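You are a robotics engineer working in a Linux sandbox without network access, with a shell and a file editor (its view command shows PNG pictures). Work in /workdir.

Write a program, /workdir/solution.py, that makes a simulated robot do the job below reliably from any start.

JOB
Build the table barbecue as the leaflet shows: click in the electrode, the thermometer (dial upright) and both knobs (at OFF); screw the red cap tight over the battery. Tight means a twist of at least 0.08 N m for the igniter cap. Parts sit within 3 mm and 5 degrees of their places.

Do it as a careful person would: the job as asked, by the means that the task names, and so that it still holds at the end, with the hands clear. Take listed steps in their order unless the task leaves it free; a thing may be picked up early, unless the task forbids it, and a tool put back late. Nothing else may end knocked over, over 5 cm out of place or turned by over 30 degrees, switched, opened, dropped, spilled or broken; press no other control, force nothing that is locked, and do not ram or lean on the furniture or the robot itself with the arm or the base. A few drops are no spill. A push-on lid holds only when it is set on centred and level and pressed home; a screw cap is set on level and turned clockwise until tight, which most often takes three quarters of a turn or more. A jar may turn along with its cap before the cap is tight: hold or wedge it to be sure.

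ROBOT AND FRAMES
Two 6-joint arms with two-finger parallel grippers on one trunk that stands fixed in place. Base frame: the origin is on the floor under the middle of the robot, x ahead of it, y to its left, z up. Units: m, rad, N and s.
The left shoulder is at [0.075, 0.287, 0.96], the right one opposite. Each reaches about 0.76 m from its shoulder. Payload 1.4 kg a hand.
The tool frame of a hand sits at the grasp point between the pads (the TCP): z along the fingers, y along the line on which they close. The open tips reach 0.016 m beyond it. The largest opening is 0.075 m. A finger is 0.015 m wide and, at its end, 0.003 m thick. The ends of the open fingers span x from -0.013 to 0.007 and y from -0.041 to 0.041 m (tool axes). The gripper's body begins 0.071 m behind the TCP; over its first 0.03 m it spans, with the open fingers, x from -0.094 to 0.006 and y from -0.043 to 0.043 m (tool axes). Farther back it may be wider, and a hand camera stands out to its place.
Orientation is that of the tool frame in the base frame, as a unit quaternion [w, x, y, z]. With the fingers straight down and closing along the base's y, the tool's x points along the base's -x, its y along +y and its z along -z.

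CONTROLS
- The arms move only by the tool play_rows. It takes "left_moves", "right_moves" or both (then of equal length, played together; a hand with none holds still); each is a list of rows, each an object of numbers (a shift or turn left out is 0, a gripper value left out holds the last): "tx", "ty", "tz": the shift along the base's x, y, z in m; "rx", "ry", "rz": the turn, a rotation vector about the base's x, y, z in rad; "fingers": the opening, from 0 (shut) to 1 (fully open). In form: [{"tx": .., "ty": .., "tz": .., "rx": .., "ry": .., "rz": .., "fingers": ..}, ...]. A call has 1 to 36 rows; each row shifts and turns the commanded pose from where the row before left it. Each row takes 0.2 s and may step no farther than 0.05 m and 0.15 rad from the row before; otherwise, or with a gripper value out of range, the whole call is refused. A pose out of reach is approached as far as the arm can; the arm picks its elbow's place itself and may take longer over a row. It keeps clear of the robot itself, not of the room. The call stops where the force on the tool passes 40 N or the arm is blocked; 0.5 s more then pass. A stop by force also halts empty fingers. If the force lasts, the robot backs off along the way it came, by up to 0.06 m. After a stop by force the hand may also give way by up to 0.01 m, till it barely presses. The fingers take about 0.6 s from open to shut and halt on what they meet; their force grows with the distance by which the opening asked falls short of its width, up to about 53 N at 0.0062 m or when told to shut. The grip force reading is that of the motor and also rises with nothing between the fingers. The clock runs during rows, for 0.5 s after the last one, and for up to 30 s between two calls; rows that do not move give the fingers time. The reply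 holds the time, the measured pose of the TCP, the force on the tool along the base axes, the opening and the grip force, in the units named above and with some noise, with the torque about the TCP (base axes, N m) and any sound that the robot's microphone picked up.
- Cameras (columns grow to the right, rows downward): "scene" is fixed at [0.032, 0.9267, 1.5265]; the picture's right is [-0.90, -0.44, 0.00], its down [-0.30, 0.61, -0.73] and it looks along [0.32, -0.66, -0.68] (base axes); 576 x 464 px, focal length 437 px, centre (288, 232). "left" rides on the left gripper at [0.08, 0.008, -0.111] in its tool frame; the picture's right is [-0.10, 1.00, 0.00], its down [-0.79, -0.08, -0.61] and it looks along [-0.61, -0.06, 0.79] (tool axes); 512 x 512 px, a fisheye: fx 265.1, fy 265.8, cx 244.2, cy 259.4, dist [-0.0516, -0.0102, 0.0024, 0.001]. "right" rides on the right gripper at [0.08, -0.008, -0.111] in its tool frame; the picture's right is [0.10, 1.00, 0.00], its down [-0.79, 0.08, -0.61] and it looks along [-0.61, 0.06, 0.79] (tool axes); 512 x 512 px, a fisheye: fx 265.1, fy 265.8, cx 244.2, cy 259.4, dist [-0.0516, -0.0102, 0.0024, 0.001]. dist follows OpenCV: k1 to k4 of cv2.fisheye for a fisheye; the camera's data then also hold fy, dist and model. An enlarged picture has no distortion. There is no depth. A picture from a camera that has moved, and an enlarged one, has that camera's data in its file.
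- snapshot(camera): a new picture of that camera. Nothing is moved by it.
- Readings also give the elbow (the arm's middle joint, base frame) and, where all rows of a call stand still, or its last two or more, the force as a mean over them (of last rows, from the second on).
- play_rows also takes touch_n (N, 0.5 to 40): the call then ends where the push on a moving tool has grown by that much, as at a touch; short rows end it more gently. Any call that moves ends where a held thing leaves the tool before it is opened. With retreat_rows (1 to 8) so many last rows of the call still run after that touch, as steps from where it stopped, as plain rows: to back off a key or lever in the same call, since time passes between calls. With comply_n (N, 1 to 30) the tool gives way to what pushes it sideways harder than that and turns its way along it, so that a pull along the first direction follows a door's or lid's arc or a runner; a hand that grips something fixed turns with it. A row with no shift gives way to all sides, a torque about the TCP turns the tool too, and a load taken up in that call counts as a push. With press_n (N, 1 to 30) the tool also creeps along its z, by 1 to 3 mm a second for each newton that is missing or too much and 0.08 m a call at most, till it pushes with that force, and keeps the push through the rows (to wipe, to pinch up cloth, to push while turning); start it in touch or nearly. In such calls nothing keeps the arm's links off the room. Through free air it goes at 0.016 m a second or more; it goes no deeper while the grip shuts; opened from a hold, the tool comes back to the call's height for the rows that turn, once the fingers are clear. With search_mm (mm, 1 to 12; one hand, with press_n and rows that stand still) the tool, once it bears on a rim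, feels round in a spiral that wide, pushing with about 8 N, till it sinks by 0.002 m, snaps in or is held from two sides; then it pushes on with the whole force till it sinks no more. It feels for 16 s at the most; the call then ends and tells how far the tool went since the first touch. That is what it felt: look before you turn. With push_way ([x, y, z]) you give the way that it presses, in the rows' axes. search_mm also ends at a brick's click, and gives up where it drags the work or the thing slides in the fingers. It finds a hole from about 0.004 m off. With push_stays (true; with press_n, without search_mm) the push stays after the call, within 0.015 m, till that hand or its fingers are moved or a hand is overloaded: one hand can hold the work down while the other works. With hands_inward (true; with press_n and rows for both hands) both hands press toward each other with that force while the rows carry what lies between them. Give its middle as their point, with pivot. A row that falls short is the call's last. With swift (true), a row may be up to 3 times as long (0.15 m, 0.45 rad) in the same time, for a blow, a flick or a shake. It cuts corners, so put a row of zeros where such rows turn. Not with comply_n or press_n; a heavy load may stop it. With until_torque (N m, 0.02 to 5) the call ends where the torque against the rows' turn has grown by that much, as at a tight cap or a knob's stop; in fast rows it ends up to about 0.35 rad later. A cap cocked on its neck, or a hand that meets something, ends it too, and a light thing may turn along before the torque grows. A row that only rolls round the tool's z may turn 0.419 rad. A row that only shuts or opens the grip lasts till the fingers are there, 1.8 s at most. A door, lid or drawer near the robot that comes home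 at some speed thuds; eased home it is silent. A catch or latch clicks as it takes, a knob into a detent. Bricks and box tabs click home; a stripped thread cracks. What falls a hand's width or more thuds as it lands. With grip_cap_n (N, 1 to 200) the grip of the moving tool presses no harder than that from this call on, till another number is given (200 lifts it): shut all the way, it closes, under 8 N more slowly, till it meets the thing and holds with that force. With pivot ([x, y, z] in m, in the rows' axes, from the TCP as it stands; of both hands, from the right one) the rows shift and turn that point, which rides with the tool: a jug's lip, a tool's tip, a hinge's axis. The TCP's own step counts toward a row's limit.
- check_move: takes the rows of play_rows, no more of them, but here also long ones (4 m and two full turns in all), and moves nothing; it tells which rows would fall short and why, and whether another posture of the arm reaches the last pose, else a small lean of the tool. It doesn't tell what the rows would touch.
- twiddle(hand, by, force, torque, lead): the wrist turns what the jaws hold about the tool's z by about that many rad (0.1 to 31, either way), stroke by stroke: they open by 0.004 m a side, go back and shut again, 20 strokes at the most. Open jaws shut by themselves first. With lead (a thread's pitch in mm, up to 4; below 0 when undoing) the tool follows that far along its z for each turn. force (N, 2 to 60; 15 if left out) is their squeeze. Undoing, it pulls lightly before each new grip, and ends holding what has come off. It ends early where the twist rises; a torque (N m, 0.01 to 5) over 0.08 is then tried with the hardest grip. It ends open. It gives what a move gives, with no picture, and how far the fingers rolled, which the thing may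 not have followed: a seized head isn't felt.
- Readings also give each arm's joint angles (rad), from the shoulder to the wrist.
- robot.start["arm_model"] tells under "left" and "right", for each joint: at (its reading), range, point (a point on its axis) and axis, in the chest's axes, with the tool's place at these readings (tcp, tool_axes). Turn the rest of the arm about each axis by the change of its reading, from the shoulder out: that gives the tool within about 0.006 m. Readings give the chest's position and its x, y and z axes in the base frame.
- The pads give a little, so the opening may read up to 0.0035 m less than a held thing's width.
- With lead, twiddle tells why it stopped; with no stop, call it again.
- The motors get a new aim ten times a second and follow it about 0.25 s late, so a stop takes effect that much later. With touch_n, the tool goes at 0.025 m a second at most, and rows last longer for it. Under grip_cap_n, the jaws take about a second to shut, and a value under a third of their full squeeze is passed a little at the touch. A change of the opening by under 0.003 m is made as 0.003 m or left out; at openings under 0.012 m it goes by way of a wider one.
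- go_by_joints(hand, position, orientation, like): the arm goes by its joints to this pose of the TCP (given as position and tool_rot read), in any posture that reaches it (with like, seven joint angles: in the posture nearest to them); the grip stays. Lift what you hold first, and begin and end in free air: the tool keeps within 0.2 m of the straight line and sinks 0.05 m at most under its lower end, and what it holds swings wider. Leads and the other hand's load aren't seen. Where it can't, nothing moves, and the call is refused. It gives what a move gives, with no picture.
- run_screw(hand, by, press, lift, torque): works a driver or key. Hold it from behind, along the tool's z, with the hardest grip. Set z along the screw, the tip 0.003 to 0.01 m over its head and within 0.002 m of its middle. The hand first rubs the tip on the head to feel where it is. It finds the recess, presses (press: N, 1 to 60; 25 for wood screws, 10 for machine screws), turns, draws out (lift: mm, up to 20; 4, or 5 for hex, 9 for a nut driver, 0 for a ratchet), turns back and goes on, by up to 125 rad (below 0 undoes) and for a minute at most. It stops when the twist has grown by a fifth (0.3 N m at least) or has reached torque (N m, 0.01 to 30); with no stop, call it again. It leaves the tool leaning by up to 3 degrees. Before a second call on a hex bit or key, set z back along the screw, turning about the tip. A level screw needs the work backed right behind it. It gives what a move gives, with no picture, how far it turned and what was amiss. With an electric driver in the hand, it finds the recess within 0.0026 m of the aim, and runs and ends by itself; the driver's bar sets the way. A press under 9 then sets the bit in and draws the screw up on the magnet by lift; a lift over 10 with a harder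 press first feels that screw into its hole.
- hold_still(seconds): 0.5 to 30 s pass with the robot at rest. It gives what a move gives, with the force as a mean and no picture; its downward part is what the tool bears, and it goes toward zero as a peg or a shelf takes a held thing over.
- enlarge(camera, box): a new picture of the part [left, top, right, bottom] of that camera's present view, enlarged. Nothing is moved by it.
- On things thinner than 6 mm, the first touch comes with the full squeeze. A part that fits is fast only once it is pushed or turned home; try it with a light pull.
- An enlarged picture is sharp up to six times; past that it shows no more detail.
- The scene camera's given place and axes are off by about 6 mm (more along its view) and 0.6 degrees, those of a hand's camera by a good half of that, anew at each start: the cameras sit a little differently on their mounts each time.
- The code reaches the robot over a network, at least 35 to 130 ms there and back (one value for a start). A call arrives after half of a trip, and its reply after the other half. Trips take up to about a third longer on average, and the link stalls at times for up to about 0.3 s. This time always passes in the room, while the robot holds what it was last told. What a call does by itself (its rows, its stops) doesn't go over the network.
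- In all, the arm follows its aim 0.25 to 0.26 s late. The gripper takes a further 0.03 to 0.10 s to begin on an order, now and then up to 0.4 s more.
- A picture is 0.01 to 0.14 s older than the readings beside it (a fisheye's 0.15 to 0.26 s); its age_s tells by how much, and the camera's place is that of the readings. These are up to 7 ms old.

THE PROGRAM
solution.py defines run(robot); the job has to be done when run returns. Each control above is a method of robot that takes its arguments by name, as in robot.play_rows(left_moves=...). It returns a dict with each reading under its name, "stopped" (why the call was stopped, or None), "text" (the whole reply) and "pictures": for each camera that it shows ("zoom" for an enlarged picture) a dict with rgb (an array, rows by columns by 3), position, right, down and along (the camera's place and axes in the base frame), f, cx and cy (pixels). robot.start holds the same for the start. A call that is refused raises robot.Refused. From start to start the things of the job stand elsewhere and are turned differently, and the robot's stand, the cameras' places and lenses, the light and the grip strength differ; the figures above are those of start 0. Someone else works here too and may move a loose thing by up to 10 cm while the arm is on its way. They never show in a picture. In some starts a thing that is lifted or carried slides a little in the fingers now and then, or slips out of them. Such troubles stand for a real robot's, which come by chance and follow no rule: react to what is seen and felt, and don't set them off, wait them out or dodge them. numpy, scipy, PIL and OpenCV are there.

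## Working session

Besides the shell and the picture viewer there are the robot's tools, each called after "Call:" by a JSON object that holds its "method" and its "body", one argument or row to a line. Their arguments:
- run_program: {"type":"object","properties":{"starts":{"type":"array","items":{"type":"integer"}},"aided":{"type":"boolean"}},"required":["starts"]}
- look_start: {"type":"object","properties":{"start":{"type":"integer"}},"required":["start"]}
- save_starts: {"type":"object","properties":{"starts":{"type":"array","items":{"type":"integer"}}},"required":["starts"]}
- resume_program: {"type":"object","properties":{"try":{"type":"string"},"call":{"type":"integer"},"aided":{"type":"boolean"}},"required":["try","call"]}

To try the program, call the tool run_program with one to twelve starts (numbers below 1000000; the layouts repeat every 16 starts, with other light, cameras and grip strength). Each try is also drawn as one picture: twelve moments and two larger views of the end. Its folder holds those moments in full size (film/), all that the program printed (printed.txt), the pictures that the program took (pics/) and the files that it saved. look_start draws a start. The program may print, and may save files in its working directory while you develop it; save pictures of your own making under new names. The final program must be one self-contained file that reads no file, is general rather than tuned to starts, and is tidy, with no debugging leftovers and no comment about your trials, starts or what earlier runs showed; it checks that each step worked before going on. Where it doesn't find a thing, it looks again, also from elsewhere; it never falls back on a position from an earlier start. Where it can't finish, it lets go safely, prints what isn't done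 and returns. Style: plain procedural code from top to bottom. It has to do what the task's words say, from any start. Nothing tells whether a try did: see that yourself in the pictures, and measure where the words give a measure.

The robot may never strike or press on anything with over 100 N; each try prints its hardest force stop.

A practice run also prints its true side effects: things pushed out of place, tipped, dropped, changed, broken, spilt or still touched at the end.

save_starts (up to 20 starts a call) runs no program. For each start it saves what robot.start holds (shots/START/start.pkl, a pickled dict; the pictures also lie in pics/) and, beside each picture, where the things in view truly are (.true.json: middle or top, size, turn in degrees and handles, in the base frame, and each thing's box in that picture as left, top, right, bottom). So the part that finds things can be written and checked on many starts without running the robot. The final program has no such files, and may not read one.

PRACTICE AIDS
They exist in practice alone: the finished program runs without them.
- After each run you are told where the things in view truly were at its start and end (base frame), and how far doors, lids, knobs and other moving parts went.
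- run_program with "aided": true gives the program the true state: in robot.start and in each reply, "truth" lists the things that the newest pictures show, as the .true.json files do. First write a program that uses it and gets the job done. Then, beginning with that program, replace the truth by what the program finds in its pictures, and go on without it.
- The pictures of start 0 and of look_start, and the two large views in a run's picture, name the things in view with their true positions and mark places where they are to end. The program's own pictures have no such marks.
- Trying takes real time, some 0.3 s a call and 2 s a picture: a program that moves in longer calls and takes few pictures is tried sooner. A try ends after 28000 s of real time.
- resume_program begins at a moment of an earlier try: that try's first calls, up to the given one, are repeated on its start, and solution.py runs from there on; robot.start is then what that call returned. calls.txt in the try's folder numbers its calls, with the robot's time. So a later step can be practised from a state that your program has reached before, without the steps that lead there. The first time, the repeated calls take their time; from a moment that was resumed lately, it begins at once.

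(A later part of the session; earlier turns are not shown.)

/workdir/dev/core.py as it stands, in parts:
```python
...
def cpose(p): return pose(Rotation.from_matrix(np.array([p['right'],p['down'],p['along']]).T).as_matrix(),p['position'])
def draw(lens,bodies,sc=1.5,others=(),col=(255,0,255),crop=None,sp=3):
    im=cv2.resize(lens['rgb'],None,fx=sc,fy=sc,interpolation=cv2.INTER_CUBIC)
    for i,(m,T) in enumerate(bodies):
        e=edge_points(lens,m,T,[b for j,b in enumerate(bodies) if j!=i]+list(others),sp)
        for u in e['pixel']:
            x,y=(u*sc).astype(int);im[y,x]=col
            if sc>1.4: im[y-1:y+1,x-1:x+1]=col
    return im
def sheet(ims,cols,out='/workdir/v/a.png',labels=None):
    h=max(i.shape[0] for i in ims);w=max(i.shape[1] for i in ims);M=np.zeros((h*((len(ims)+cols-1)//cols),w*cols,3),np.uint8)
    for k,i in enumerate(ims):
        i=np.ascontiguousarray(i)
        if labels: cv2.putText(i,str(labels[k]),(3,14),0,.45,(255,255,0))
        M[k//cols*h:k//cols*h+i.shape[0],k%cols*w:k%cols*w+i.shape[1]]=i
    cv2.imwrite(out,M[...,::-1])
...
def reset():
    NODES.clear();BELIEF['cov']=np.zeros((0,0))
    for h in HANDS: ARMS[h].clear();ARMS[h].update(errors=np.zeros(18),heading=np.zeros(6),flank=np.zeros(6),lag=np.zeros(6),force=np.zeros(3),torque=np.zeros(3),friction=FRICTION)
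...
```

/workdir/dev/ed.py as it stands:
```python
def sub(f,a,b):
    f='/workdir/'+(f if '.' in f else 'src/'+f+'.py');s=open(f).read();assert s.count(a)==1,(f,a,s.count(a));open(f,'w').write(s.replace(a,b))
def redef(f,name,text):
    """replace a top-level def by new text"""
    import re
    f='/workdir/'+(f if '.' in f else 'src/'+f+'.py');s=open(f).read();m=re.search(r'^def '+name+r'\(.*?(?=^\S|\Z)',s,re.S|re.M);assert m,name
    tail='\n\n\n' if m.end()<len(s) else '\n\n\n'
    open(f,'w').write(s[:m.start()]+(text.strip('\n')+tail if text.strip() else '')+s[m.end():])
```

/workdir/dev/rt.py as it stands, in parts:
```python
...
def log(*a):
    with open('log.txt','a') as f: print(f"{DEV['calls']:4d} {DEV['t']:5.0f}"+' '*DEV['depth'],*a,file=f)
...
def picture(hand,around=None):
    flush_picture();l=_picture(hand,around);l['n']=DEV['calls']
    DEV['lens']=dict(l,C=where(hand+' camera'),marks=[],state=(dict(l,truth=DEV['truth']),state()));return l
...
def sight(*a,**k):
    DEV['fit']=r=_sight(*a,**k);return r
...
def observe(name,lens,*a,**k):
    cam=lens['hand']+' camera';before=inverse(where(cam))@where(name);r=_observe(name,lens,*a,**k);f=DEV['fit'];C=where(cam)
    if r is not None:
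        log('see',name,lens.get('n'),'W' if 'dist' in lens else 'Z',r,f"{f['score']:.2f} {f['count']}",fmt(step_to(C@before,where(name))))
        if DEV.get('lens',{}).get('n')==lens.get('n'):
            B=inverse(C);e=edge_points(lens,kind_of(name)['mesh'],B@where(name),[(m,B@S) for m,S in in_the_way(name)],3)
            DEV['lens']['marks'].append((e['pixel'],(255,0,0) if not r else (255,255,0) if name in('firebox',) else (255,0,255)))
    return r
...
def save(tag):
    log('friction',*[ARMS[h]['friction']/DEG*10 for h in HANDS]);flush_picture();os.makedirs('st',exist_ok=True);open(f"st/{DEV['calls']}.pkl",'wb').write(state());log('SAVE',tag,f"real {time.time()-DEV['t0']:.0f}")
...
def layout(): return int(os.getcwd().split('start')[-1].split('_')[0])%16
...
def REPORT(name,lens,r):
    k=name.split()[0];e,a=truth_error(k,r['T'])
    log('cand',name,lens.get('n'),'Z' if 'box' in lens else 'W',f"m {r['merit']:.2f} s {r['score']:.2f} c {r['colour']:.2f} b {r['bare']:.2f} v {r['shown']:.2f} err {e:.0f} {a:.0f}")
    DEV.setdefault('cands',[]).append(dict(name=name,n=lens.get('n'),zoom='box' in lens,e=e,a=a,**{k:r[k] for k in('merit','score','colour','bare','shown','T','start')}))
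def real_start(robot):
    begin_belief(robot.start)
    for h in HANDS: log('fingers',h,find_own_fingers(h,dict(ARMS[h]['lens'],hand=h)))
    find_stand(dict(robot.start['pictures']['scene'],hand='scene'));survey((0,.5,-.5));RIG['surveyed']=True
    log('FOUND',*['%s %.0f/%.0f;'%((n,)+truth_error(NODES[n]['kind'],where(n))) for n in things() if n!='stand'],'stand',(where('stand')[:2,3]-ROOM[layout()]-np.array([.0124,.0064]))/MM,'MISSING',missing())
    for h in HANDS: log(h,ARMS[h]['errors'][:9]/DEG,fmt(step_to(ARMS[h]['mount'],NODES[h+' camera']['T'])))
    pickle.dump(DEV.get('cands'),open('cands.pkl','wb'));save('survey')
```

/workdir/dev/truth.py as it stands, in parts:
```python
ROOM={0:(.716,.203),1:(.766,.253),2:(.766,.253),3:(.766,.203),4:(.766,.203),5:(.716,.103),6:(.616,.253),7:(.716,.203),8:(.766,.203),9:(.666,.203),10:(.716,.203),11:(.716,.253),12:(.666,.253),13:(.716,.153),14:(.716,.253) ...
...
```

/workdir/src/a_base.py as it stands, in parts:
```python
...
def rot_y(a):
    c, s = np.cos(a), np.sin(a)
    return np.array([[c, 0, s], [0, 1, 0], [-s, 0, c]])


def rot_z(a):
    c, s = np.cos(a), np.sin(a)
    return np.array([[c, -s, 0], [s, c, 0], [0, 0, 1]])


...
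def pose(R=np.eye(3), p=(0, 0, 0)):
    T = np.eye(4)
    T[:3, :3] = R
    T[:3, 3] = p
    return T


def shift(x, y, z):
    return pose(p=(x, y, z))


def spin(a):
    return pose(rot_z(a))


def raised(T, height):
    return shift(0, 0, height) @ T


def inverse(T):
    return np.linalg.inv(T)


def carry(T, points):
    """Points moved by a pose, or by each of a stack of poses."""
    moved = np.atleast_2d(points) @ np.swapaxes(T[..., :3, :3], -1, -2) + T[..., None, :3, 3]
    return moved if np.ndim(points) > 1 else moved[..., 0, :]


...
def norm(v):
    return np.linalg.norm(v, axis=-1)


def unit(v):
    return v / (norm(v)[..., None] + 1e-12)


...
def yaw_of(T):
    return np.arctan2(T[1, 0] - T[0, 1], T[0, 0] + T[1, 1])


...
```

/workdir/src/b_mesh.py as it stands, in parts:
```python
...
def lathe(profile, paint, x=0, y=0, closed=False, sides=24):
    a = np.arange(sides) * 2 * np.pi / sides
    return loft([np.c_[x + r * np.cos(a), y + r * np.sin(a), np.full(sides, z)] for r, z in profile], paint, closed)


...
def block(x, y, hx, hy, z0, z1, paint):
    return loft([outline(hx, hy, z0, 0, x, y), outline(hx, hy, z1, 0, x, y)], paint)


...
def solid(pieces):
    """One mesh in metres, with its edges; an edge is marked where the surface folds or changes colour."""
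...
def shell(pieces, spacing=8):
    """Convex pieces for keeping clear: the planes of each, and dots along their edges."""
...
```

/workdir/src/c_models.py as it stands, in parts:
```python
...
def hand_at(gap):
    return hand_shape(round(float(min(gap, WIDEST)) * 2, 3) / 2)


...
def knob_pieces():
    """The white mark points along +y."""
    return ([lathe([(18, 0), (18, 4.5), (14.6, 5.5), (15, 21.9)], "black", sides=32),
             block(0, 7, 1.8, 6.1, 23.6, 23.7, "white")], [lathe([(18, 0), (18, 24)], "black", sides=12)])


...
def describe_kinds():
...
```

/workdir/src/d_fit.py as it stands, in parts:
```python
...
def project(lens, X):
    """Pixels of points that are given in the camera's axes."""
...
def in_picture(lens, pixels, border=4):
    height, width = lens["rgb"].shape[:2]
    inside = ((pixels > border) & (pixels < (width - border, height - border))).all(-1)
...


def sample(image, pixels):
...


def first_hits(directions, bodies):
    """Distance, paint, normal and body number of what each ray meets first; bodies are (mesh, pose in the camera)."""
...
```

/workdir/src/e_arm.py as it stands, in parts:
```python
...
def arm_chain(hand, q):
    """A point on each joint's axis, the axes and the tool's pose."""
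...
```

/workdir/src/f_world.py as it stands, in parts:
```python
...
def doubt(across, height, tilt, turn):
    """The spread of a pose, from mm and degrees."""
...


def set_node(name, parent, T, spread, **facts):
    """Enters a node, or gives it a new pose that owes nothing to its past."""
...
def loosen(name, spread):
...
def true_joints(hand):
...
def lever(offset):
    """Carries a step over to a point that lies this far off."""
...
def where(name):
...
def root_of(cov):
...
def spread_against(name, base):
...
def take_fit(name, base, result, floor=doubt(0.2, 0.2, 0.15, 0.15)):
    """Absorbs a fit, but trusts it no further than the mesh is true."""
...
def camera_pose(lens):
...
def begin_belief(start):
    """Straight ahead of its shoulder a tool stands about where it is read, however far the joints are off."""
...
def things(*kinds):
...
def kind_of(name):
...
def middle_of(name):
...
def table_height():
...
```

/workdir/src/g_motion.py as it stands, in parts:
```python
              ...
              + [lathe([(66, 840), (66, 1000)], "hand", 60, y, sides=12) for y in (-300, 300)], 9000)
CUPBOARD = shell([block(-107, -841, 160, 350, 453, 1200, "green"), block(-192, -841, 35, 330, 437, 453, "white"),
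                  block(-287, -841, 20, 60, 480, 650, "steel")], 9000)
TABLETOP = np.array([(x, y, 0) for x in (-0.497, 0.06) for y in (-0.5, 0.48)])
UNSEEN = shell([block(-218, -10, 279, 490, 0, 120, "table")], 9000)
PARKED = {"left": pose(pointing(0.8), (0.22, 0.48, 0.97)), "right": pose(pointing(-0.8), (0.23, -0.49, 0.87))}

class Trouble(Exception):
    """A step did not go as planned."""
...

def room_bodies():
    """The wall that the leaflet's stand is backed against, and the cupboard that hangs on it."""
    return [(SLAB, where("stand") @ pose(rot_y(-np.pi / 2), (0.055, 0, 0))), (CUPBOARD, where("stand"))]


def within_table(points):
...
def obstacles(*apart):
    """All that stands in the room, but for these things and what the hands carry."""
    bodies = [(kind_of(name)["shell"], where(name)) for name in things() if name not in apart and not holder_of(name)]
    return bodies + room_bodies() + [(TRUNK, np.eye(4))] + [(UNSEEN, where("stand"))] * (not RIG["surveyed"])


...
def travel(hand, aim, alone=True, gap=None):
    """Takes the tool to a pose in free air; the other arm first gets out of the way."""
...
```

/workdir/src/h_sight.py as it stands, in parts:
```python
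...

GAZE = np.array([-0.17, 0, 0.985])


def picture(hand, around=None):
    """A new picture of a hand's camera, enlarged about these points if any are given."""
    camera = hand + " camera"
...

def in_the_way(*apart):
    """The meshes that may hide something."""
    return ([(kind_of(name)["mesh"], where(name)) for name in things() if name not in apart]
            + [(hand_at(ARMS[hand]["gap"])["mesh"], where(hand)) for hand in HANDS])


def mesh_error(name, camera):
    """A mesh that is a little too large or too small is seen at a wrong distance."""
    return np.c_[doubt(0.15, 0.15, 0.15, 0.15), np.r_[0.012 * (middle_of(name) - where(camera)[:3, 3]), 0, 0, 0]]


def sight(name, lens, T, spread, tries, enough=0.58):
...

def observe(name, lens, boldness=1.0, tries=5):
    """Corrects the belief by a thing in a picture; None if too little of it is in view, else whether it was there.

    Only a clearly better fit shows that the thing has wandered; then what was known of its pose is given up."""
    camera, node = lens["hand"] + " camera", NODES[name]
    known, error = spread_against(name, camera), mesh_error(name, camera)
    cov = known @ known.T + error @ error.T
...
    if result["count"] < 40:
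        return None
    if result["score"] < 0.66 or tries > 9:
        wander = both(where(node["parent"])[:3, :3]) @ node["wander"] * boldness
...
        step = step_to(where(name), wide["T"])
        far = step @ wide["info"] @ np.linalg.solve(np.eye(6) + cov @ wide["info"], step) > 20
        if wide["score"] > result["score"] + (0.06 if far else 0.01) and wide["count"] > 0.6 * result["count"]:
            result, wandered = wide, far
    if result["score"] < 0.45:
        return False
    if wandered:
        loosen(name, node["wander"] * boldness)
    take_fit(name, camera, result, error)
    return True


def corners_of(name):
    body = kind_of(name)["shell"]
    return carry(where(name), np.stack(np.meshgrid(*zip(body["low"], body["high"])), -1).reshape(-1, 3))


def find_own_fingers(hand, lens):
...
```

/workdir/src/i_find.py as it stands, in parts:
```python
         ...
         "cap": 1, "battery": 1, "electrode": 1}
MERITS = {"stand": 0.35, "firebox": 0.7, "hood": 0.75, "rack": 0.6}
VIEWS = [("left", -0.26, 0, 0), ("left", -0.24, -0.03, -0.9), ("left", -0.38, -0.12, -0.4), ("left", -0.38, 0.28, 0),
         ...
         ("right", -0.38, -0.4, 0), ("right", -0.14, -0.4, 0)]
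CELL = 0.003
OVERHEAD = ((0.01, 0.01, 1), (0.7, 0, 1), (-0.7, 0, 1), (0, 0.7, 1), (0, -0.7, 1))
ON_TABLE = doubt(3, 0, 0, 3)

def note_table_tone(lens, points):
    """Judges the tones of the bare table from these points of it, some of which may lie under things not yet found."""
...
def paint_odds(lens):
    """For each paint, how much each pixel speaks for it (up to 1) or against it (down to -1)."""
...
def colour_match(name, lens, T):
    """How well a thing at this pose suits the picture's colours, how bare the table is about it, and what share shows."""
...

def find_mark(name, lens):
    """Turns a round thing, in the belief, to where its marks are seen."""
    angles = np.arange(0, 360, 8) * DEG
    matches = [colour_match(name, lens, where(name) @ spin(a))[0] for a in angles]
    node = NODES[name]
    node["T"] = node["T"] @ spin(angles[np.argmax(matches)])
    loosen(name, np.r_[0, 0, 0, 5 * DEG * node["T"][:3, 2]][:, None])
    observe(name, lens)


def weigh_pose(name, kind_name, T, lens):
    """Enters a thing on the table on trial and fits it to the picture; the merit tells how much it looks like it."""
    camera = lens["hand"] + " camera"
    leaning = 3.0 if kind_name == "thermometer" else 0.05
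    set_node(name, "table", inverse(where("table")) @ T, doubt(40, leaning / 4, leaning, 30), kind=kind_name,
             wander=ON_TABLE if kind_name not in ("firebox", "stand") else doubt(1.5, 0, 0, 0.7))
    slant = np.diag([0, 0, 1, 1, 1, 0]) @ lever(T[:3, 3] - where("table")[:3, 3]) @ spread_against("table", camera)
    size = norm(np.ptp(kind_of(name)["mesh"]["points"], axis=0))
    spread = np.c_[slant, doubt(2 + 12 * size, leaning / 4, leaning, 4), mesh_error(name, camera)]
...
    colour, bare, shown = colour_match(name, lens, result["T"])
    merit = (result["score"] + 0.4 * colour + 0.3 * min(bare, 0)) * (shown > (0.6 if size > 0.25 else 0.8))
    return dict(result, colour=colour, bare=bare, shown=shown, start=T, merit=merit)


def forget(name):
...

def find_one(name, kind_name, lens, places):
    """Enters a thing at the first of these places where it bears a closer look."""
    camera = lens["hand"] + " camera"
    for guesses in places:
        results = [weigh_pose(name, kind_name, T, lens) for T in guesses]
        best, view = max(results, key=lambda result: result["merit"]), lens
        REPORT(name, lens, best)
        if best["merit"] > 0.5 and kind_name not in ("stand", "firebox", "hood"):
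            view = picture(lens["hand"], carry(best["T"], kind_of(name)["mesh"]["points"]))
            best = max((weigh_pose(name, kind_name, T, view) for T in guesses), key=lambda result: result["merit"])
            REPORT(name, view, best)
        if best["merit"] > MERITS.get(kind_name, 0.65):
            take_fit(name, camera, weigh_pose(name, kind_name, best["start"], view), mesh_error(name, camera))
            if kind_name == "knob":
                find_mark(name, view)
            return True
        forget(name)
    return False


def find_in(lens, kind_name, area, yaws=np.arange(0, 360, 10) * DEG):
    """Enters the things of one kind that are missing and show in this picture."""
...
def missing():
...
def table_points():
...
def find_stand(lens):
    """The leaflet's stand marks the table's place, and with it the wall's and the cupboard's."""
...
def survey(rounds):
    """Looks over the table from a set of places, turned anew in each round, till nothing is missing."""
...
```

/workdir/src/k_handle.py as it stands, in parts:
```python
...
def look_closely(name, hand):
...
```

```bash
cd /workdir; for r in 037_start17 037_start22; do W=80 ./lg $r | grep 'see stand' | awk '{printf "%s%s:%s:%s/%s(%s,%s) ", $5,$6,substr($7,1,1),$8,$9,$10,$11}'; echo; done; cat dev/ed.py; grep -n "sight(\|[^_]fit(" src/*.py dev/rt.py | cut -c1-140
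```

```text
3W:T:0.70/118(28.0,-24.9) 16W:T:0.69/53(2.6,-0.4) 30W:T:0.79/64(0.7,-0.6) 40W:T:0.87/120(0.6,0.3) 46W:T:0.88/80(-0.9,0.1) 50W:T:0.67/118(-0.0,1.1) 53W:T:0.49/165(2.1,-3.2) 57W:T:0.51/137(-0.3,-0.2) 62W:T:0.73/154(2.2,-4.8) 66W:T:0.73/88(2.6,3.4) 68W:T:0.81/118(0.6,0.9) 70W:T:0.79/66(-0.3,0.3) 
7W:T:0.63/150(21.6,-93.6) 9W:T:0.48/75(-8.1,-3.0) 11W:F:0.08/99(-0.0,0.0) 13W:F:0.26/130(0.0,0.0) 15W:T:0.56/110(-11.8,7.0) 20W:F:0.23/109(0.0,-0.0) 27W:F:0.28/155(0.0,0.0) 38W:F:0.20/111(0.0,0.0) 42W:F:0.31/46(-0.0,0.0) 49W:F:0.26/124(0.0,-0.0) 52W:T:0.79/82(-1.6,0.4) 55W:T:0.74/57(-2.1,-0.1) 58W:F:0.30/80(0.0,0.0) 65W:T:0.46/62(-5.8,-2.5) 71W:F:0.32/79(-0.0,0.0) 73W:F:0.23/65(0.0,0.0) 77W:F:0.28/155(0.0,0.0) 79W:F:0.31/110(-0.0,-0.0) 84W:T:0.67/148(-1.4,-0.7) 87W:T:0.80/58(-2.3,-1.0) 90W:F:0.39/63(0.0,0.0) 95W:T:0.69/54(5.2,-5.8) 101W:T:0.48/119(-7.6,-7.6) 106W:F:0.36/125(0.0,-0.0) 111W:F:0.36/185(0.0,0.0) 113W:F:0.41/66(0.0,0.0) 115W:F:0.39/165(0.0,0.0) 
def sub(f,a,b):
    f='/workdir/'+(f if '.' in f else 'src/'+f+'.py');s=open(f).read();assert s.count(a)==1,(f,a,s.count(a));open(f,'w').write(s.replace(a,b))
def redef(f,name,text):
    """replace a top-level def by new text"""
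    import re
    f='/workdir/'+(f if '.' in f else 'src/'+f+'.py');s=open(f).read();m=re.search(r'^def '+name+r'\(.*?(?=^\S|\Z)',s,re.S|re.M);assert m,name
    tail='\n\n\n' if m.end()<len(s) else '\n\n\n'
    open(f,'w').write(s[:m.start()]+(text.strip('\n')+tail if text.strip() else '')+s[m.end():])
src/d_fit.py:156:def fit(lens, C, mesh, start, spread, others, rounds=4):
src/h_sight.py:30:def sight(name, lens, T, spread, tries, enough=0.58):
src/h_sight.py:37:    best = first = fit(lens, C, facts["mesh"], T, spread, others)
src/h_sight.py:42:            best = better(fit(lens, C, facts["mesh"], nudge(T, step), spread * 0.7, others))
src/h_sight.py:46:            best = better(fit(lens, C, facts["mesh"], best["T"] @ echo, spread * 0.3, others, 2))
src/h_sight.py:59:    result, wandered = sight(name, lens, where(name), root_of(cov), 1), False
src/h_sight.py:64:        wide = sight(name, lens, where(name), root_of(cov + wander @ wander.T), tries, 0.58 if tries < 10 else 1)
src/h_sight.py:84:    result = fit(lens, where(camera), solid(finger_pieces(ARMS[hand]["gap"])), where(hand),
src/i_find.py:192:    result = sight(name, lens, T, root_of(spread @ spread.T), 12 if norm(slant[3]) > DEG else 3, 0.62)
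dev/rt.py:51:def sight(*a,**k):
dev/rt.py:52:    DEV['fit']=r=_sight(*a,**k);return r
```

```bash
cd /workdir; cat dev/t40.py; ls shots; ls runs/037_start22 runs/037_start22/pics | head -20; cat > dev/t47.py <<'E'
exec(open('/workdir/dev/core.py').read());exec(open('/workdir/dev/truth.py').read());describe_kinds()
ims=[]
for f in ['runs/019_start22/survey.pkl','runs/019_start17/survey.pkl','runs/019_start19/survey.pkl','runs/019_start21/survey.pkl','runs/019_start24/survey.pkl','runs/019_start28/survey.pkl']:
    d=pickle.load(open(f,'rb'));st=d['start'] if isinstance(d,dict) else d[0];S=int(f.split('start')[1][:2])
    l=st['pictures']['scene'];C=cpose(l);T=shift(*ROOM[S%16],.74)@shift(.0124,.0064,0)
    ims.append(draw(l,[(KINDS['stand']['mesh'],inverse(C)@T)],1))
sheet(ims,3)
E
rm -f v/a.png; python dev/t47.py
```

```text
exec(open('/workdir/dev/core.py').read());exec(open('/workdir/dev/truth.py').read());describe_kinds()
np.set_printoptions(precision=2)
def REPORT(name,lens,results):
    print(S,NODES['scene camera']['tone'],*[f"[{norm(r['start'][:2,3]-true)*1000:.0f}>{norm(r['T'][:2,3]-true)*1000:.0f} {r['score']:.2f} {r['colour']:.2f} {r['shown']:.1f}]" for r in results[:3]],end=' ')
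starts=[(S,pickle.load(open(f'/workdir/shots/{S}/start.pkl','rb'))) for S in range(16)]+[(int(f[-6:-4]),pickle.load(open(f,'rb'))['start']) for f in sorted(glob.glob('/workdir/dev/cal*.pkl'))]
for S,st in starts:
    if sys.argv[1:] and str(S) not in sys.argv[1:]: continue
    reset();begin_belief(st);true=np.array(ROOM[S%16])+(.0124,.0064)
    find_stand(dict(st['pictures']['scene'],hand='scene'));print(np.round((where('stand')[:2,3]-true)*1000) if things('stand') else None, round(yaw_of(where('stand'))/DEG,1) if things('stand') else '',round(table_height(),3))
0
1
10
11
12
13
14
15
2
3
4
5
6
7
8
9
runs/037_start22:
calls.txt
cands.pkl
film
film.png
log.txt
ov
pics
printed.txt
rec.pkl
solution.py
st

runs/037_start22/pics:
000_left.json
000_left.png
000_right.json
000_right.png
000_scene.json
000_scene.png
```

View /workdir/v/a.png

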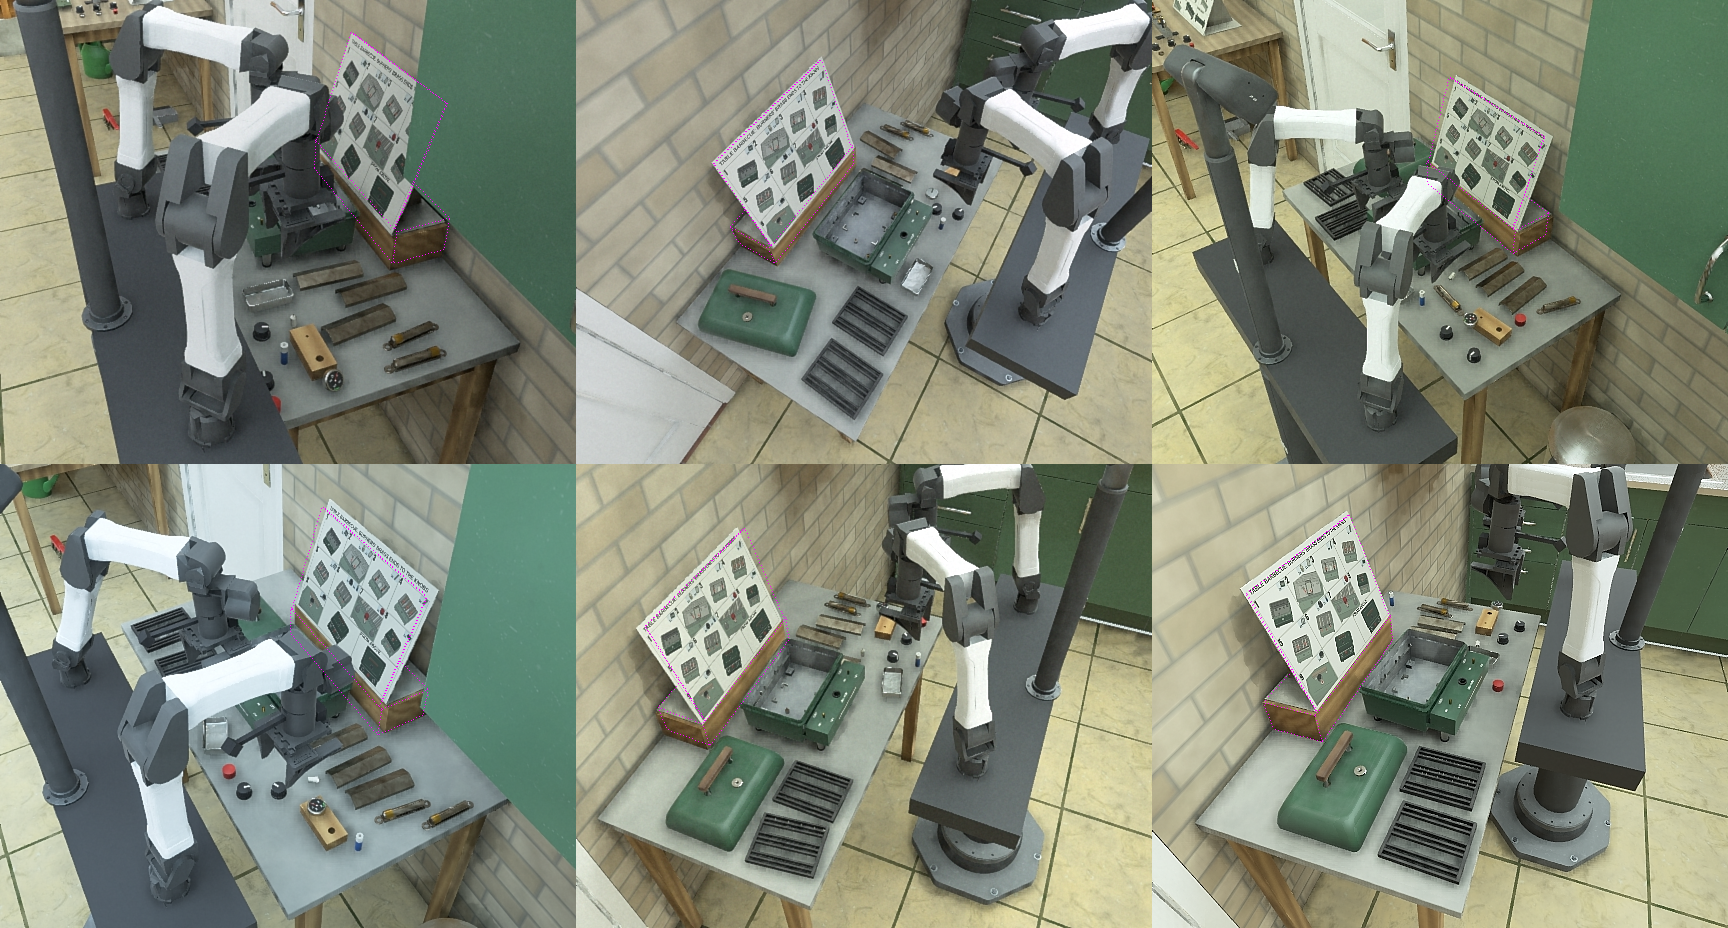

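```bash
cd /workdir; python - <<'E'
exec(open('dev/ed.py').read())
sub('g_motion','''CUPBOARD = shell([block(-107, -841, 160, 350, 453, 1200, "green"), block(-192, -841, 35, 330, 437, 453, "white"),
                  block(-287, -841, 20, 60, 480, 650, "steel")], 9000)''','''CUPBOARD_PIECES = [block(-107, -841, 160, 350, 453, 1200, "green"), block(-192, -841, 35, 330, 437, 453, "white"),
                   block(-287, -841, 20, 60, 480, 650, "steel")]
CUPBOARD = shell(CUPBOARD_PIECES, 9000)''')
redef('h_sight','in_the_way','''def in_the_way(*apart):
    """The meshes that may hide something, with their poses."""
    meshes = [(kind_of(name)["mesh"], where(name)) for name in things() if name not in apart]
    meshes += [(PLATE_MESH, np.eye(4))] + [(CUPBOARD_MESH, where(name)) for name in things("stand")]
    for hand in HANDS:
        q = true_joints(hand)
        joints, swing = arm_chain(hand, q)[0], rot_z(SIDE[hand] * q[0])
        meshes += [(hand_at(ARMS[hand]["gap"])["mesh"], where(hand)), (LINK_MESH, pose(swing @ rot_y(q[1]), joints[1])),
                   (LINK_MESH, pose(swing @ rot_y(q[1] + q[2]), joints[2]) @ shift(-0.06, 0, 0))]
    return meshes
''')
sub('h_sight','''GAZE = np.array([-0.17, 0, 0.985])
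''','''GAZE = np.array([-0.17, 0, 0.985])
PLATE_MESH = solid([block(30, 0, 125, 430, 780, 840, "hand")])
LINK_MESH = solid([block(0, 0, 36, 36, -30, 290, "hand")])
CUPBOARD_MESH = solid(CUPBOARD_PIECES[:1])
''')
sub('h_sight','def corners_of(name):','''def share_in_view(name, lens):
    """How much of a thing is in the picture and not behind something else."""
    back, dots = inverse(where(lens["hand"] + " camera")), kind_of(name)["shell"]["dots"]
    X = carry(back @ where(name), dots[::1 + len(dots) // 60])
    depth = first_hits(unit(X), [(mesh, back @ T) for mesh, T in in_the_way(name)])[0]
    return np.mean(in_picture(lens, project(lens, X)) & (X[:, 2] > 0) & (depth > norm(X) - 5 * MM))


def take_bearings(lens):
    """Corrects the belief by the firebox; where that is not seen in its place, the arm's calibration is doubted."""
    hand, camera = lens["hand"], lens["hand"] + " camera"
    if not things("firebox") or share_in_view("firebox", lens) < 0.15:
        return None
    if calibrated(hand):
        seen = observe("firebox", lens)
        if seen is not False or share_in_view("firebox", lens) < 0.35:
            return seen
    kept, places = BELIEF["cov"].copy(), ARMS[hand]["places"][ZEROS]
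    BELIEF["cov"][places, places] += (0.3 * ZERO_ERROR) ** 2
    loosen(camera, doubt(1, 1, 0.2, 0.2))
    if observe("firebox", lens, tries=16, least=0.5):
        return True
    BELIEF["cov"] = kept
    return False


def calibrated(hand):
    return norm(spread_against("table", hand + " camera")[3:5]).max() < DEG


def corners_of(name):''')
sub('h_sight','def observe(name, lens, boldness=1.0, tries=5):','def observe(name, lens, boldness=1.0, tries=5, least=0.45):')
sub('h_sight','if result["score"] < 0.45:\n        return False','if result["score"] < least:\n        return False')
sub('c_models','''    return ([lathe([(18, 0), (18, 4.5), (14.6, 5.5), (15, 21.9)], "black", sides=32),''','''    return ([lathe([(18, 0), (18, 4.5), (14.6, 5.5), (15, 21.9)], "black", sides=32),''')
redef('i_find','find_mark','''def turned_to_marks(name, lens, T):
    """The pose of a round thing when it is turned about its axis to where its marks are seen."""
    dots, paints = MARKS[NODES[name]["kind"]]
    poses = np.array([T @ spin(a) for a in np.arange(0, 360, 3) * DEG])
    pixels = project(lens, carry(inverse(where(lens["hand"] + " camera")) @ poses, dots))
    odds = [sample(cv2.GaussianBlur(paint_odds(lens)[PAINT_NUMBER[paint]], (0, 0), 1.5), pixels[:, np.equal(paints, paint)])
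            for paint in set(paints)]
    return poses[np.hstack(odds).mean(1).argmax()]
''')
sub('i_find','CELL = 0.003','''MARKS = {"knob": (MM * np.array([(0, y, 23.7) for y in range(3, 13)]), ["white"] * 10),
         "thermometer": (MM * np.array([rot_z(a) @ (r, 0, 36) for r, a in [(r, -2.4) for r in range(4, 14)]
                                        + [(15, a) for a in np.linspace(0.85, 1.43, 10)]]), ["red"] * 10 + ["lime"] * 10)}
CELL = 0.003''')
redef('i_find','weigh_pose','''def weigh_pose(name, kind_name, lens, guess, T):
    """Enters a thing at a guessed pose on the table, on trial, and fits it to the picture from T; the merit tells how
    much it looks like it."""
    camera = lens["hand"] + " camera"
    leaning = 3.0 if kind_name == "thermometer" else 0.05
    set_node(name, "table", inverse(where("table")) @ guess, doubt(40, 0.3 + leaning / 4, leaning, 30), kind=kind_name,
             wander=ON_TABLE if kind_name not in ("firebox", "stand") else doubt(1.5, 0, 0, 0.7), seat=None)
    slant = np.diag([0, 0, 1, 1, 1, 0]) @ lever(T[:3, 3] - where("table")[:3, 3]) @ spread_against("table", camera)
    size = norm(np.ptp(kind_of(name)["mesh"]["points"], axis=0))
    spread = np.c_[slant, doubt(2 + 12 * size, 0.5 + leaning / 4, leaning, 4), mesh_error(name, camera)]
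    spread = root_of(spread @ spread.T)
    result = sight(name, lens, T, spread, 12 if norm(slant[3]) > DEG else 3, 0.62)
    if kind_name in MARKS and "box" in lens:
        T = turned_to_marks(name, lens, result["T"])
        NODES[name]["T"] = NODES[name]["T"] @ inverse(result["T"]) @ T
        result = sight(name, lens, T, 0.5 * spread + np.outer(np.r_[0, 0, 0, T[:3, 2]], np.r_[0, 0, 0, T[:3, 2]]) * 2 * DEG, 1)
    colour, bare, shown = colour_match(name, lens, result["T"])
    merit = (result["score"] + 0.4 * colour + 0.3 * min(bare, 0)) * (shown > (0.6 if size > 0.25 else 0.8))
    return dict(result, colour=colour, bare=bare, shown=shown, guess=guess, entered=NODES[name]["T"], merit=merit)
''')
redef('i_find','find_one','''def find_one(name, kind_name, lens, places):
    """Enters a thing at the first of these places where it bears a closer look."""
    camera = lens["hand"] + " camera"
    for guesses in places:
        results = sorted((weigh_pose(name, kind_name, lens, T, T) for T in guesses), key=lambda result: -result["merit"])
        best = results[0]
        REPORT(name, lens, best)
        if best["merit"] > 0.48 and kind_name not in ("stand", "firebox", "hood"):
            view = picture(lens["hand"], carry(best["T"], kind_of(name)["mesh"]["points"]))
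            best = max((weigh_pose(name, kind_name, view, result["guess"], result["T"]) for result in results
                        if result["merit"] > best["merit"] - 0.3), key=lambda result: result["merit"])
            REPORT(name, view, best)
        if best["merit"] > MERITS.get(kind_name, 0.65) and (best["score"] > 0.48 or kind_name == "stand"):
            NODES[name]["T"] = best["entered"]
            take_fit(name, camera, best, mesh_error(name, camera))
            return True
        forget(name)
    return False
''')
redef('i_find','scan','''def look_about(hand):
    """Takes a wide picture and checks what is known against it; a loose thing that is not in its place is forgotten."""
    lens, camera = picture(hand), hand + " camera"
    take_bearings(lens)
    for name in things(*STOCK, "stand") * calibrated(hand):
        offset = carry(inverse(where(camera)), middle_of(name))
        if name == "stand":
            observe(name, lens, least=0.55)
        elif NODES[name]["parent"] == "table" and name != "firebox" and norm(offset) < 0.36 and unit(offset)[2] > 0.68:
            if share_in_view(name, lens) > 0.6 and observe(name, lens, tries=3) is False and not look_closely(name, hand):
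                forget(name)
    return lens


def scan(hand):
    """Looks about and searches the middle of the picture for what is missing."""
    lens, camera = look_about(hand), hand + " camera"
    if not RIG["surveyed"]:
        find_own_fingers(hand, lens)
    note_table_tone(lens, table_points())
    for kind_name in STOCK:
        points = table_points()
        points = points[unit(points - where(camera)[:3, 3]) @ where(hand)[:3, :3] @ GAZE > 0.72]
        if len(points) and "tone" in NODES[camera] and (kind_name == "firebox" or calibrated(hand)):
            find_in(lens, kind_name, points)
''')
sub('i_find','MERITS = {"stand": 0.35, "firebox": 0.7, "hood": 0.75, "rack": 0.6}','MERITS = {"stand": 0.35, "firebox": 0.7, "hood": 0.75, "rack": 0.6, "cup": 0.55, "thermometer": 0.6}')
sub('i_find','ON_TABLE = doubt(3, 0, 0, 3)','ON_TABLE = doubt(4, 1, 0.2, 3)')
sub('dev/rt.py',"'shown','T','start')","'shown','T','guess')")
E
cat > dev/t40.py <<'E'
exec(open('/workdir/dev/core.py').read());exec(open('/workdir/dev/truth.py').read());describe_kinds()
np.set_printoptions(precision=2)
def REPORT(name,lens,r):
    print(S,f"[{norm(r['guess'][:2,3]-true)*1000:.0f}>{norm(r['T'][:2,3]-true)*1000:.0f} m{r['merit']:.2f} s{r['score']:.2f} c{r['colour']:.2f} {r['shown']:.1f}]",end=' ')
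starts=[(S,pickle.load(open(f'/workdir/shots/{S}/start.pkl','rb'))) for S in range(16)]+[(int(f[-6:-4]),pickle.load(open(f,'rb'))['start']) for f in sorted(glob.glob('/workdir/dev/cal*.pkl'))]
for S,st in starts:
    if sys.argv[1:] and str(S) not in sys.argv[1:]: continue
    reset();begin_belief(st);true=np.array(ROOM[S%16])+(.0124,.0064)
    try: find_stand(dict(st['pictures']['scene'],hand='scene'))
    except Exception as e: print(e)
    print(np.round((where('stand')[:2,3]-true)*1000) if things('stand') else None, round(yaw_of(where('stand'))/DEG,1) if things('stand') else '',round(table_height(),3))
E
time python dev/t40.py
```

```text
0 [26>14 m0.74 s0.76 c0.49 1.0] [ 0. 19.] -0.6 0.74
1 [12>4 m0.75 s0.76 c0.52 1.0] [-1.  9.] -1.1 0.739
2 [26>13 m1.03 s0.79 c0.60 1.0] [-5. 10.] -0.9 0.738
3 [19>12 m0.69 s0.71 c0.43 1.0] [ 15. -26.] 0.2 0.738
4 [27>26 m0.73 s0.74 c0.51 1.0] [-11.  -5.] -1.7 0.741
5 [11>10 m0.70 s0.67 c0.43 0.8] [ -1. -23.] 1.4 0.739
6 [9>14 m0.72 s0.73 c0.40 1.0] [-6. 11.] -1.1 0.739
7 [34>29 m1.00 s0.75 c0.62 1.0] [-20. -10.] -2.1 0.74
8 [25>7 m0.70 s0.75 c0.46 1.0] [ 7. 11.] -0.6 0.739
9 [19>15 m0.70 s0.75 c0.46 1.0] [-13.  13.] -1.3 0.739
10 [13>24 m0.79 s0.76 c0.52 1.0] [-10. -24.] 0.5 0.74
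11 [46>52 m0.86 s0.79 c0.57 1.0] [-13. -38.] -1.2 0.738
12 [1>12 m0.76 s0.74 c0.60 1.0] [-10.  18.] -0.7 0.739
13 [24>12 m0.70 s0.72 c0.51 1.0] [6. 5.] -0.9 0.739
14 [8>11 m0.74 s0.75 c0.49 1.0] [-3. 18.] -0.9 0.739
15 [8>8 m0.71 s0.71 c0.49 1.0] [  3. -14.] 1.0 0.74
16 [30>16 m0.74 s0.77 c0.46 1.0] [-12.  -4.] -1.3 0.739
17 [9>15 m0.78 s0.76 c0.58 1.0] [-12.  14.] -0.2 0.74
18 [25>25 m0.80 s0.77 c0.51 1.0] [  5. -38.] 0.3 0.74
19 [30>17 m0.74 s0.76 c0.43 0.9] [ 11. -33.] 0.5 0.74
20 [24>32 m0.71 s0.66 c0.50 1.0] [ 17. -21.] -0.3 0.738
21 [49>51 m0.00 s0.58 c0.25 0.5] 21 [327>327 m0.00 s0.04 c0.07 0.1] 21 [221>207 m0.22 s0.37 c0.04 1.0] None  0.74
22 [395>389 m0.08 s0.22 c-0.03 0.7] 22 [100>92 m0.00 s0.38 c0.13 0.2] 22 [96>96 m-0.00 s0.00 c-1.00 0.0] None  0.74
24 [11>13 m0.76 s0.74 c0.52 1.0] [ 3. 34.] 0.2 0.739
25 [30>17 m0.95 s0.76 c0.48 1.0] [-4.  9.] -0.8 0.74
28 [12>3 m0.87 s0.82 c0.57 1.0] [1. 7.] -0.7 0.739
29 [24>13 m0.69 s0.74 c0.46 1.0] [-0. 14.] -0.7 0.739
30 [42>36 m0.00 s0.63 c0.39 0.4] 30 [226>196 m0.25 s0.34 c-0.03 0.9] 30 [307>307 m-0.00 s0.00 c-1.00 0.0] None  0.74
real	0m12.655s
user	0m11.906s
sys	0m0.566s
```

```bash
cd /workdir; python - <<'E'
exec(open('dev/ed.py').read())
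redef('g_motion','room_bodies','''def room_bodies():
    """The wall that the leaflet's stand is backed against, and the cupboard that hangs on it."""
    return [body for name in things("stand")
            for body in ((SLAB, where(name) @ pose(rot_y(-np.pi / 2), (0.055, 0, 0))), (CUPBOARD, where(name)))]
''')
sub('g_motion','[(UNSEEN, where("stand"))] * (not RIG["surveyed"])','[(SLAB, raised(where("table"), UNSEEN))] * (not RIG["surveyed"])')
sub('g_motion','UNSEEN = shell([block(-218, -10, 279, 490, 0, 120, "table")], 9000)','UNSEEN = 0.11')
sub('g_motion','(0.23, -0.49, 0.87)','(0.23, -0.49, 0.89)')
redef('i_find','find_stand','''def find_stand():
    """The leaflet's stand marks the table's place, and with it the wall's and the cupboard's."""
    ahead = np.stack(np.meshgrid(np.linspace(0.25, 1, 75), np.linspace(-0.3, 0.7, 50), [table_height()]), -1).reshape(-1, 3)
    for hand in (None, "right", "left"):
        if hand:
            travel(hand, PARKED[hand], False)
        lens = dict(RIG["robot"].snapshot(camera="scene")["pictures"]["scene"], hand="scene")
        set_node("scene camera", None, camera_pose(lens), doubt(7, 7, 0.6, 0.6))
        note_table_tone(lens, ahead[ahead[:, 0] < 0.6])
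        if "tone" in NODES["scene camera"]:
            find_in(lens, "stand", ahead[ahead[:, 0] > 0.45], np.arange(-15, 16, 5) * DEG)
        if things("stand"):
            return loosen("stand", doubt(12, 0, 0, 0.5))
    raise Trouble("the table is not to be seen")
''')
sub('i_find','MERITS = {"stand": 0.35,','MERITS = {"stand": 0.5,')
sub('i_find',' and (best["score"] > 0.48 or kind_name == "stand"):',' and best["score"] > 0.48:')
sub('i_find','(shown > (0.6 if size > 0.25 else 0.8))','(shown > (0.55 if size > 0.25 else 0.8))')
sub('dev/rt.py',"find_stand(dict(robot.start['pictures']['scene'],hand='scene'));","find_stand();log('stand at',(where('stand')[:2,3]-ROOM[layout()]-np.array([.0124,.0064]))/MM);")
sub('dev/rt.py',"    log('FOUND'","    save('x');log('FOUND'")
E
cat > dev/fs.sh <<'E'
#!/bin/bash
for d in /workdir/runs/$1*; do b=$(basename $d); echo "== $b"; W=400 /workdir/lg $b | grep -E 'stand at|FOUND|TROUBLE|Error|SAVE survey' ; done
E
chmod +x dev/fs.sh
```

```text
(no output)
```

Call:
{"method": "run_program", "body": {
  "starts": [22,21,30,17],
  "aided": true
}}

```text
start 22: the program ran to its end; ended at 3 s after 2 calls; force stops 0; side effects: none; picture: runs/038_start22/film.png
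truly, at the start (base frame, m): barbecue firebox middle [0.408, 0.254, 0.799], turned -93.0 degrees; foil grease cup middle [0.275, 0.046, 0.751], turned -91.0 degrees; burner tube middle [0.502, -0.158, 0.751], turned -83.0 degrees; burner tube middle [0.477, -0.216, 0.751], turned 89.0 degrees; flame tent middle [0.424, 0.065, 0.751], turned -93.0 degrees; flame tent middle [0.49, -0.011, 0.751], turned -89.0 degrees; flame tent middle [0.419, -0.092, 0.751], turned -84.0 degrees; half grate middle [0.258, 0.632, 0.747], turned -90.0 degrees; half grate middle [0.253, 0.483, 0.747], turned -90.0 degrees; igniter battery middle [0.244, -0.126, 0.765], turned 52.0 degrees; barbecue hood middle [0.445, 0.563, 0.793], turned -90.0 degrees; spark electrode middle [0.298, -0.041, 0.755], turned -88.0 degrees; burner knob middle [0.229, -0.045, 0.752], turned -112.0 degrees; burner knob middle [0.192, -0.163, 0.752], turned -11.0 degrees; igniter cap middle [0.186, -0.22, 0.752], turned 52.0 degrees; hood thermometer middle [0.304, -0.204, 0.752], turned -159.0 degrees
truly, at the end (base frame, m): barbecue firebox middle [0.408, 0.254, 0.799], turned -93.0 degrees; foil grease cup middle [0.275, 0.046, 0.751], turned -91.0 degrees; burner tube middle [0.502, -0.158, 0.751], turned -83.0 degrees; burner tube middle [0.477, -0.216, 0.751], turned 89.0 degrees; flame tent middle [0.424, 0.065, 0.751], turned -93.0 degrees; flame tent middle [0.49, -0.011, 0.751], turned -89.0 degrees; flame tent middle [0.419, -0.092, 0.751], turned -84.0 degrees; half grate middle [0.258, 0.632, 0.747], turned -90.0 degrees; half grate middle [0.253, 0.483, 0.747], turned -90.0 degrees; igniter battery middle [0.244, -0.126, 0.765], turned 52.0 degrees; barbecue hood middle [0.445, 0.563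, 0.793], turned -90.0 degrees; spark electrode middle [0.298, -0.041, 0.755], turned -88.0 degrees; burner knob middle [0.229, -0.045, 0.752], turned -112.0 degrees; burner knob middle [0.192, -0.163, 0.752], turned -11.0 degrees; igniter cap middle [0.186, -0.22, 0.752], turned 52.0 degrees; hood thermometer middle [0.304, -0.204, 0.752], turned -159.0 degrees
 way")
<run_path>.Trouble: the arm met something on its way

start 21: the program ran to its end; ended at 7 s after 5 calls; force stops 0; side effects: none; picture: runs/038_start21/film.png
truly, at the start (base frame, m): barbecue firebox middle [0.493, 0.094, 0.799], turned -88.0 degrees; foil grease cup middle [0.301, 0.067, 0.751], turned 155.0 degrees; burner tube middle [0.566, -0.318, 0.751], turned -98.0 degrees; burner tube middle [0.645, -0.372, 0.751], turned -91.0 degrees; flame tent middle [0.54, -0.087, 0.751], turned -90.0 degrees; flame tent middle [0.548, -0.172, 0.751], turned -89.0 degrees; flame tent middle [0.556, -0.246, 0.751], turned -95.0 degrees; half grate middle [0.342, 0.495, 0.747], turned -88.0 degrees; half grate middle [0.345, 0.321, 0.747], turned -92.0 degrees; igniter battery middle [0.434, -0.345, 0.765], turned 37.0 degrees; barbecue hood middle [0.542, 0.394, 0.793], turned -89.0 degrees; spark electrode middle [0.442, -0.155, 0.746], turned -27.0 degrees; burner knob middle [0.29, -0.109, 0.752], turned -105.0 degrees; burner knob middle [0.357, -0.144, 0.752], turned 24.0 degrees; igniter cap middle [0.284, -0.045, 0.752], turned 129.0 degrees; hood thermometer middle [0.399, -0.237, 0.764], turned -90.0 degrees
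truly, at the end (base frame, m): barbecue firebox middle [0.493, 0.094, 0.799], turned -88.0 degrees; foil grease cup middle [0.301, 0.067, 0.751], turned 155.0 degrees; burner tube middle [0.566, -0.318, 0.751], turned -98.0 degrees; burner tube middle [0.645, -0.372, 0.751], turned -91.0 degrees; flame tent middle [0.54, -0.087, 0.751], turned -90.0 degrees; flame tent middle [0.548, -0.172, 0.751], turned -89.0 degrees; flame tent middle [0.556, -0.246, 0.751], turned -95.0 degrees; half grate middle [0.342, 0.495, 0.747], turned -88.0 degrees; half grate middle [0.345, 0.321, 0.747], turned -92.0 degrees; igniter battery middle [0.434, -0.345, 0.765], turned 37.0 degrees; barbecue hood middle [0.542, 0.394, 0.793], turned -89.0 degrees; spark electrode middle [0.442, -0.155, 0.746], turned -27.0 degrees; burner knob middle [0.29, -0.109, 0.752], turned -105.0 degrees; burner knob middle [0.357, -0.144, 0.752], turned 24.0 degrees; igniter cap middle [0.284, -0.045, 0.752], turned 129.0 degrees; hood thermometer middle [0.399, -0.237, 0.764], turned -90.0 degrees
or: can't multiply sequence by non-int of type 'numpy.bool'

start 30: the program ran to its end; ended at 9 s after 5 calls; force stops 0; side effects: none; picture: runs/038_start30/film.png
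truly, at the start (base frame, m): barbecue firebox middle [0.479, 0.258, 0.799], turned -178.0 degrees; foil grease cup middle [0.343, 0.068, 0.751], turned -82.0 degrees; burner tube middle [0.531, -0.15, 0.751], turned -84.0 degrees; burner tube middle [0.554, -0.199, 0.751], turned 91.0 degrees; flame tent middle [0.519, 0.084, 0.751], turned -94.0 degrees; flame tent middle [0.564, 0.001, 0.751], turned -100.0 degrees; flame tent middle [0.565, -0.078, 0.751], turned -89.0 degrees; half grate middle [0.35, 0.635, 0.747], turned -96.0 degrees; half grate middle [0.354, 0.468, 0.747], turned -87.0 degrees; igniter battery middle [0.328, -0.196, 0.765], turned -67.0 degrees; barbecue hood middle [0.548, 0.562, 0.793], turned -88.0 degrees; spark electrode middle [0.455, 0.023, 0.746], turned -8.0 degrees; burner knob middle [0.289, -0.021, 0.752], turned 12.0 degrees; burner knob middle [0.331, -0.111, 0.752], turned -150.0 degrees; igniter cap middle [0.282, -0.179, 0.752], turned 103.0 degrees; hood thermometer middle [0.411, -0.129, 0.764], turned -84.0 degrees
truly, at the end (base frame, m): barbecue firebox middle [0.479, 0.258, 0.799], turned -178.0 degrees; foil grease cup middle [0.343, 0.068, 0.751], turned -82.0 degrees; burner tube middle [0.531, -0.15, 0.751], turned -84.0 degrees; burner tube middle [0.554, -0.199, 0.751], turned 91.0 degrees; flame tent middle [0.519, 0.084, 0.751], turned -94.0 degrees; flame tent middle [0.564, 0.001, 0.751], turned -100.0 degrees; flame tent middle [0.565, -0.078, 0.751], turned -89.0 degrees; half grate middle [0.35, 0.635, 0.747], turned -96.0 degrees; half grate middle [0.354, 0.468, 0.747], turned -87.0 degrees; igniter battery middle [0.328, -0.196, 0.765], turned -67.0 degrees; barbecue hood middle [0.548, 0.562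, 0.793], turned -88.0 degrees; spark electrode middle [0.455, 0.023, 0.746], turned -8.0 degrees; burner knob middle [0.289, -0.021, 0.752], turned 12.0 degrees; burner knob middle [0.331, -0.111, 0.752], turned -150.0 degrees; igniter cap middle [0.282, -0.179, 0.752], turned 103.0 degrees; hood thermometer middle [0.411, -0.129, 0.764], turned -84.0 degrees
o be seen")
<run_path>.Trouble: the table is not to be seen

start 17: the program ran to its end; ended at 7 s after 4 calls; force stops 0; side effects: none; picture: runs/038_start17/film.png
truly, at the start (base frame, m): barbecue firebox middle [0.518, 0.252, 0.799], turned -90.0 degrees; foil grease cup middle [0.35, 0.306, 0.751], turned -2.0 degrees; burner tube middle [0.662, -0.166, 0.751], turned -89.0 degrees; burner tube middle [0.608, -0.218, 0.751], turned -92.0 degrees; flame tent middle [0.605, 0.061, 0.751], turned -90.0 degrees; flame tent middle [0.59, -0.013, 0.751], turned -90.0 degrees; flame tent middle [0.681, -0.086, 0.751], turned -98.0 degrees; half grate middle [0.389, 0.636, 0.747], turned 86.0 degrees; half grate middle [0.402, 0.477, 0.747], turned -93.0 degrees; igniter battery middle [0.361, 0.118, 0.765], turned 11.0 degrees; barbecue hood middle [0.67, 0.606, 0.793], turned -165.0 degrees; spark electrode middle [0.49, 0.082, 0.746], turned 27.0 degrees; burner knob middle [0.4, 0.067, 0.752], turned -44.0 degrees; burner knob middle [0.334, 0.051, 0.752], turned 163.0 degrees; igniter cap middle [0.38, -0.214, 0.752], turned 77.0 degrees; hood thermometer middle [0.439, 0.018, 0.758], turned -106.0 degrees
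truly, at the end (base frame, m): barbecue firebox middle [0.518, 0.252, 0.799], turned -90.0 degrees; foil grease cup middle [0.35, 0.306, 0.751], turned -2.0 degrees; burner tube middle [0.662, -0.166, 0.751], turned -89.0 degrees; burner tube middle [0.608, -0.218, 0.751], turned -92.0 degrees; flame tent middle [0.605, 0.061, 0.751], turned -90.0 degrees; flame tent middle [0.59, -0.013, 0.751], turned -90.0 degrees; flame tent middle [0.681, -0.086, 0.751], turned -98.0 degrees; half grate middle [0.389, 0.636, 0.747], turned 86.0 degrees; half grate middle [0.402, 0.477, 0.747], turned -93.0 degrees; igniter battery middle [0.361, 0.118, 0.765], turned 11.0 degrees; barbecue hood middle [0.67, 0.606, 0.793], turned -165.0 degrees; spark electrode middle [0.49, 0.082, 0.746], turned 27.0 degrees; burner knob middle [0.4, 0.067, 0.752], turned -44.0 degrees; burner knob middle [0.334, 0.051, 0.752], turned 163.0 degrees; igniter cap middle [0.38, -0.214, 0.752], turned 77.0 degrees; hood thermometer middle [0.439, 0.018, 0.758], turned -106.0 degrees
or: can't multiply sequence by non-int of type 'numpy.bool'
```

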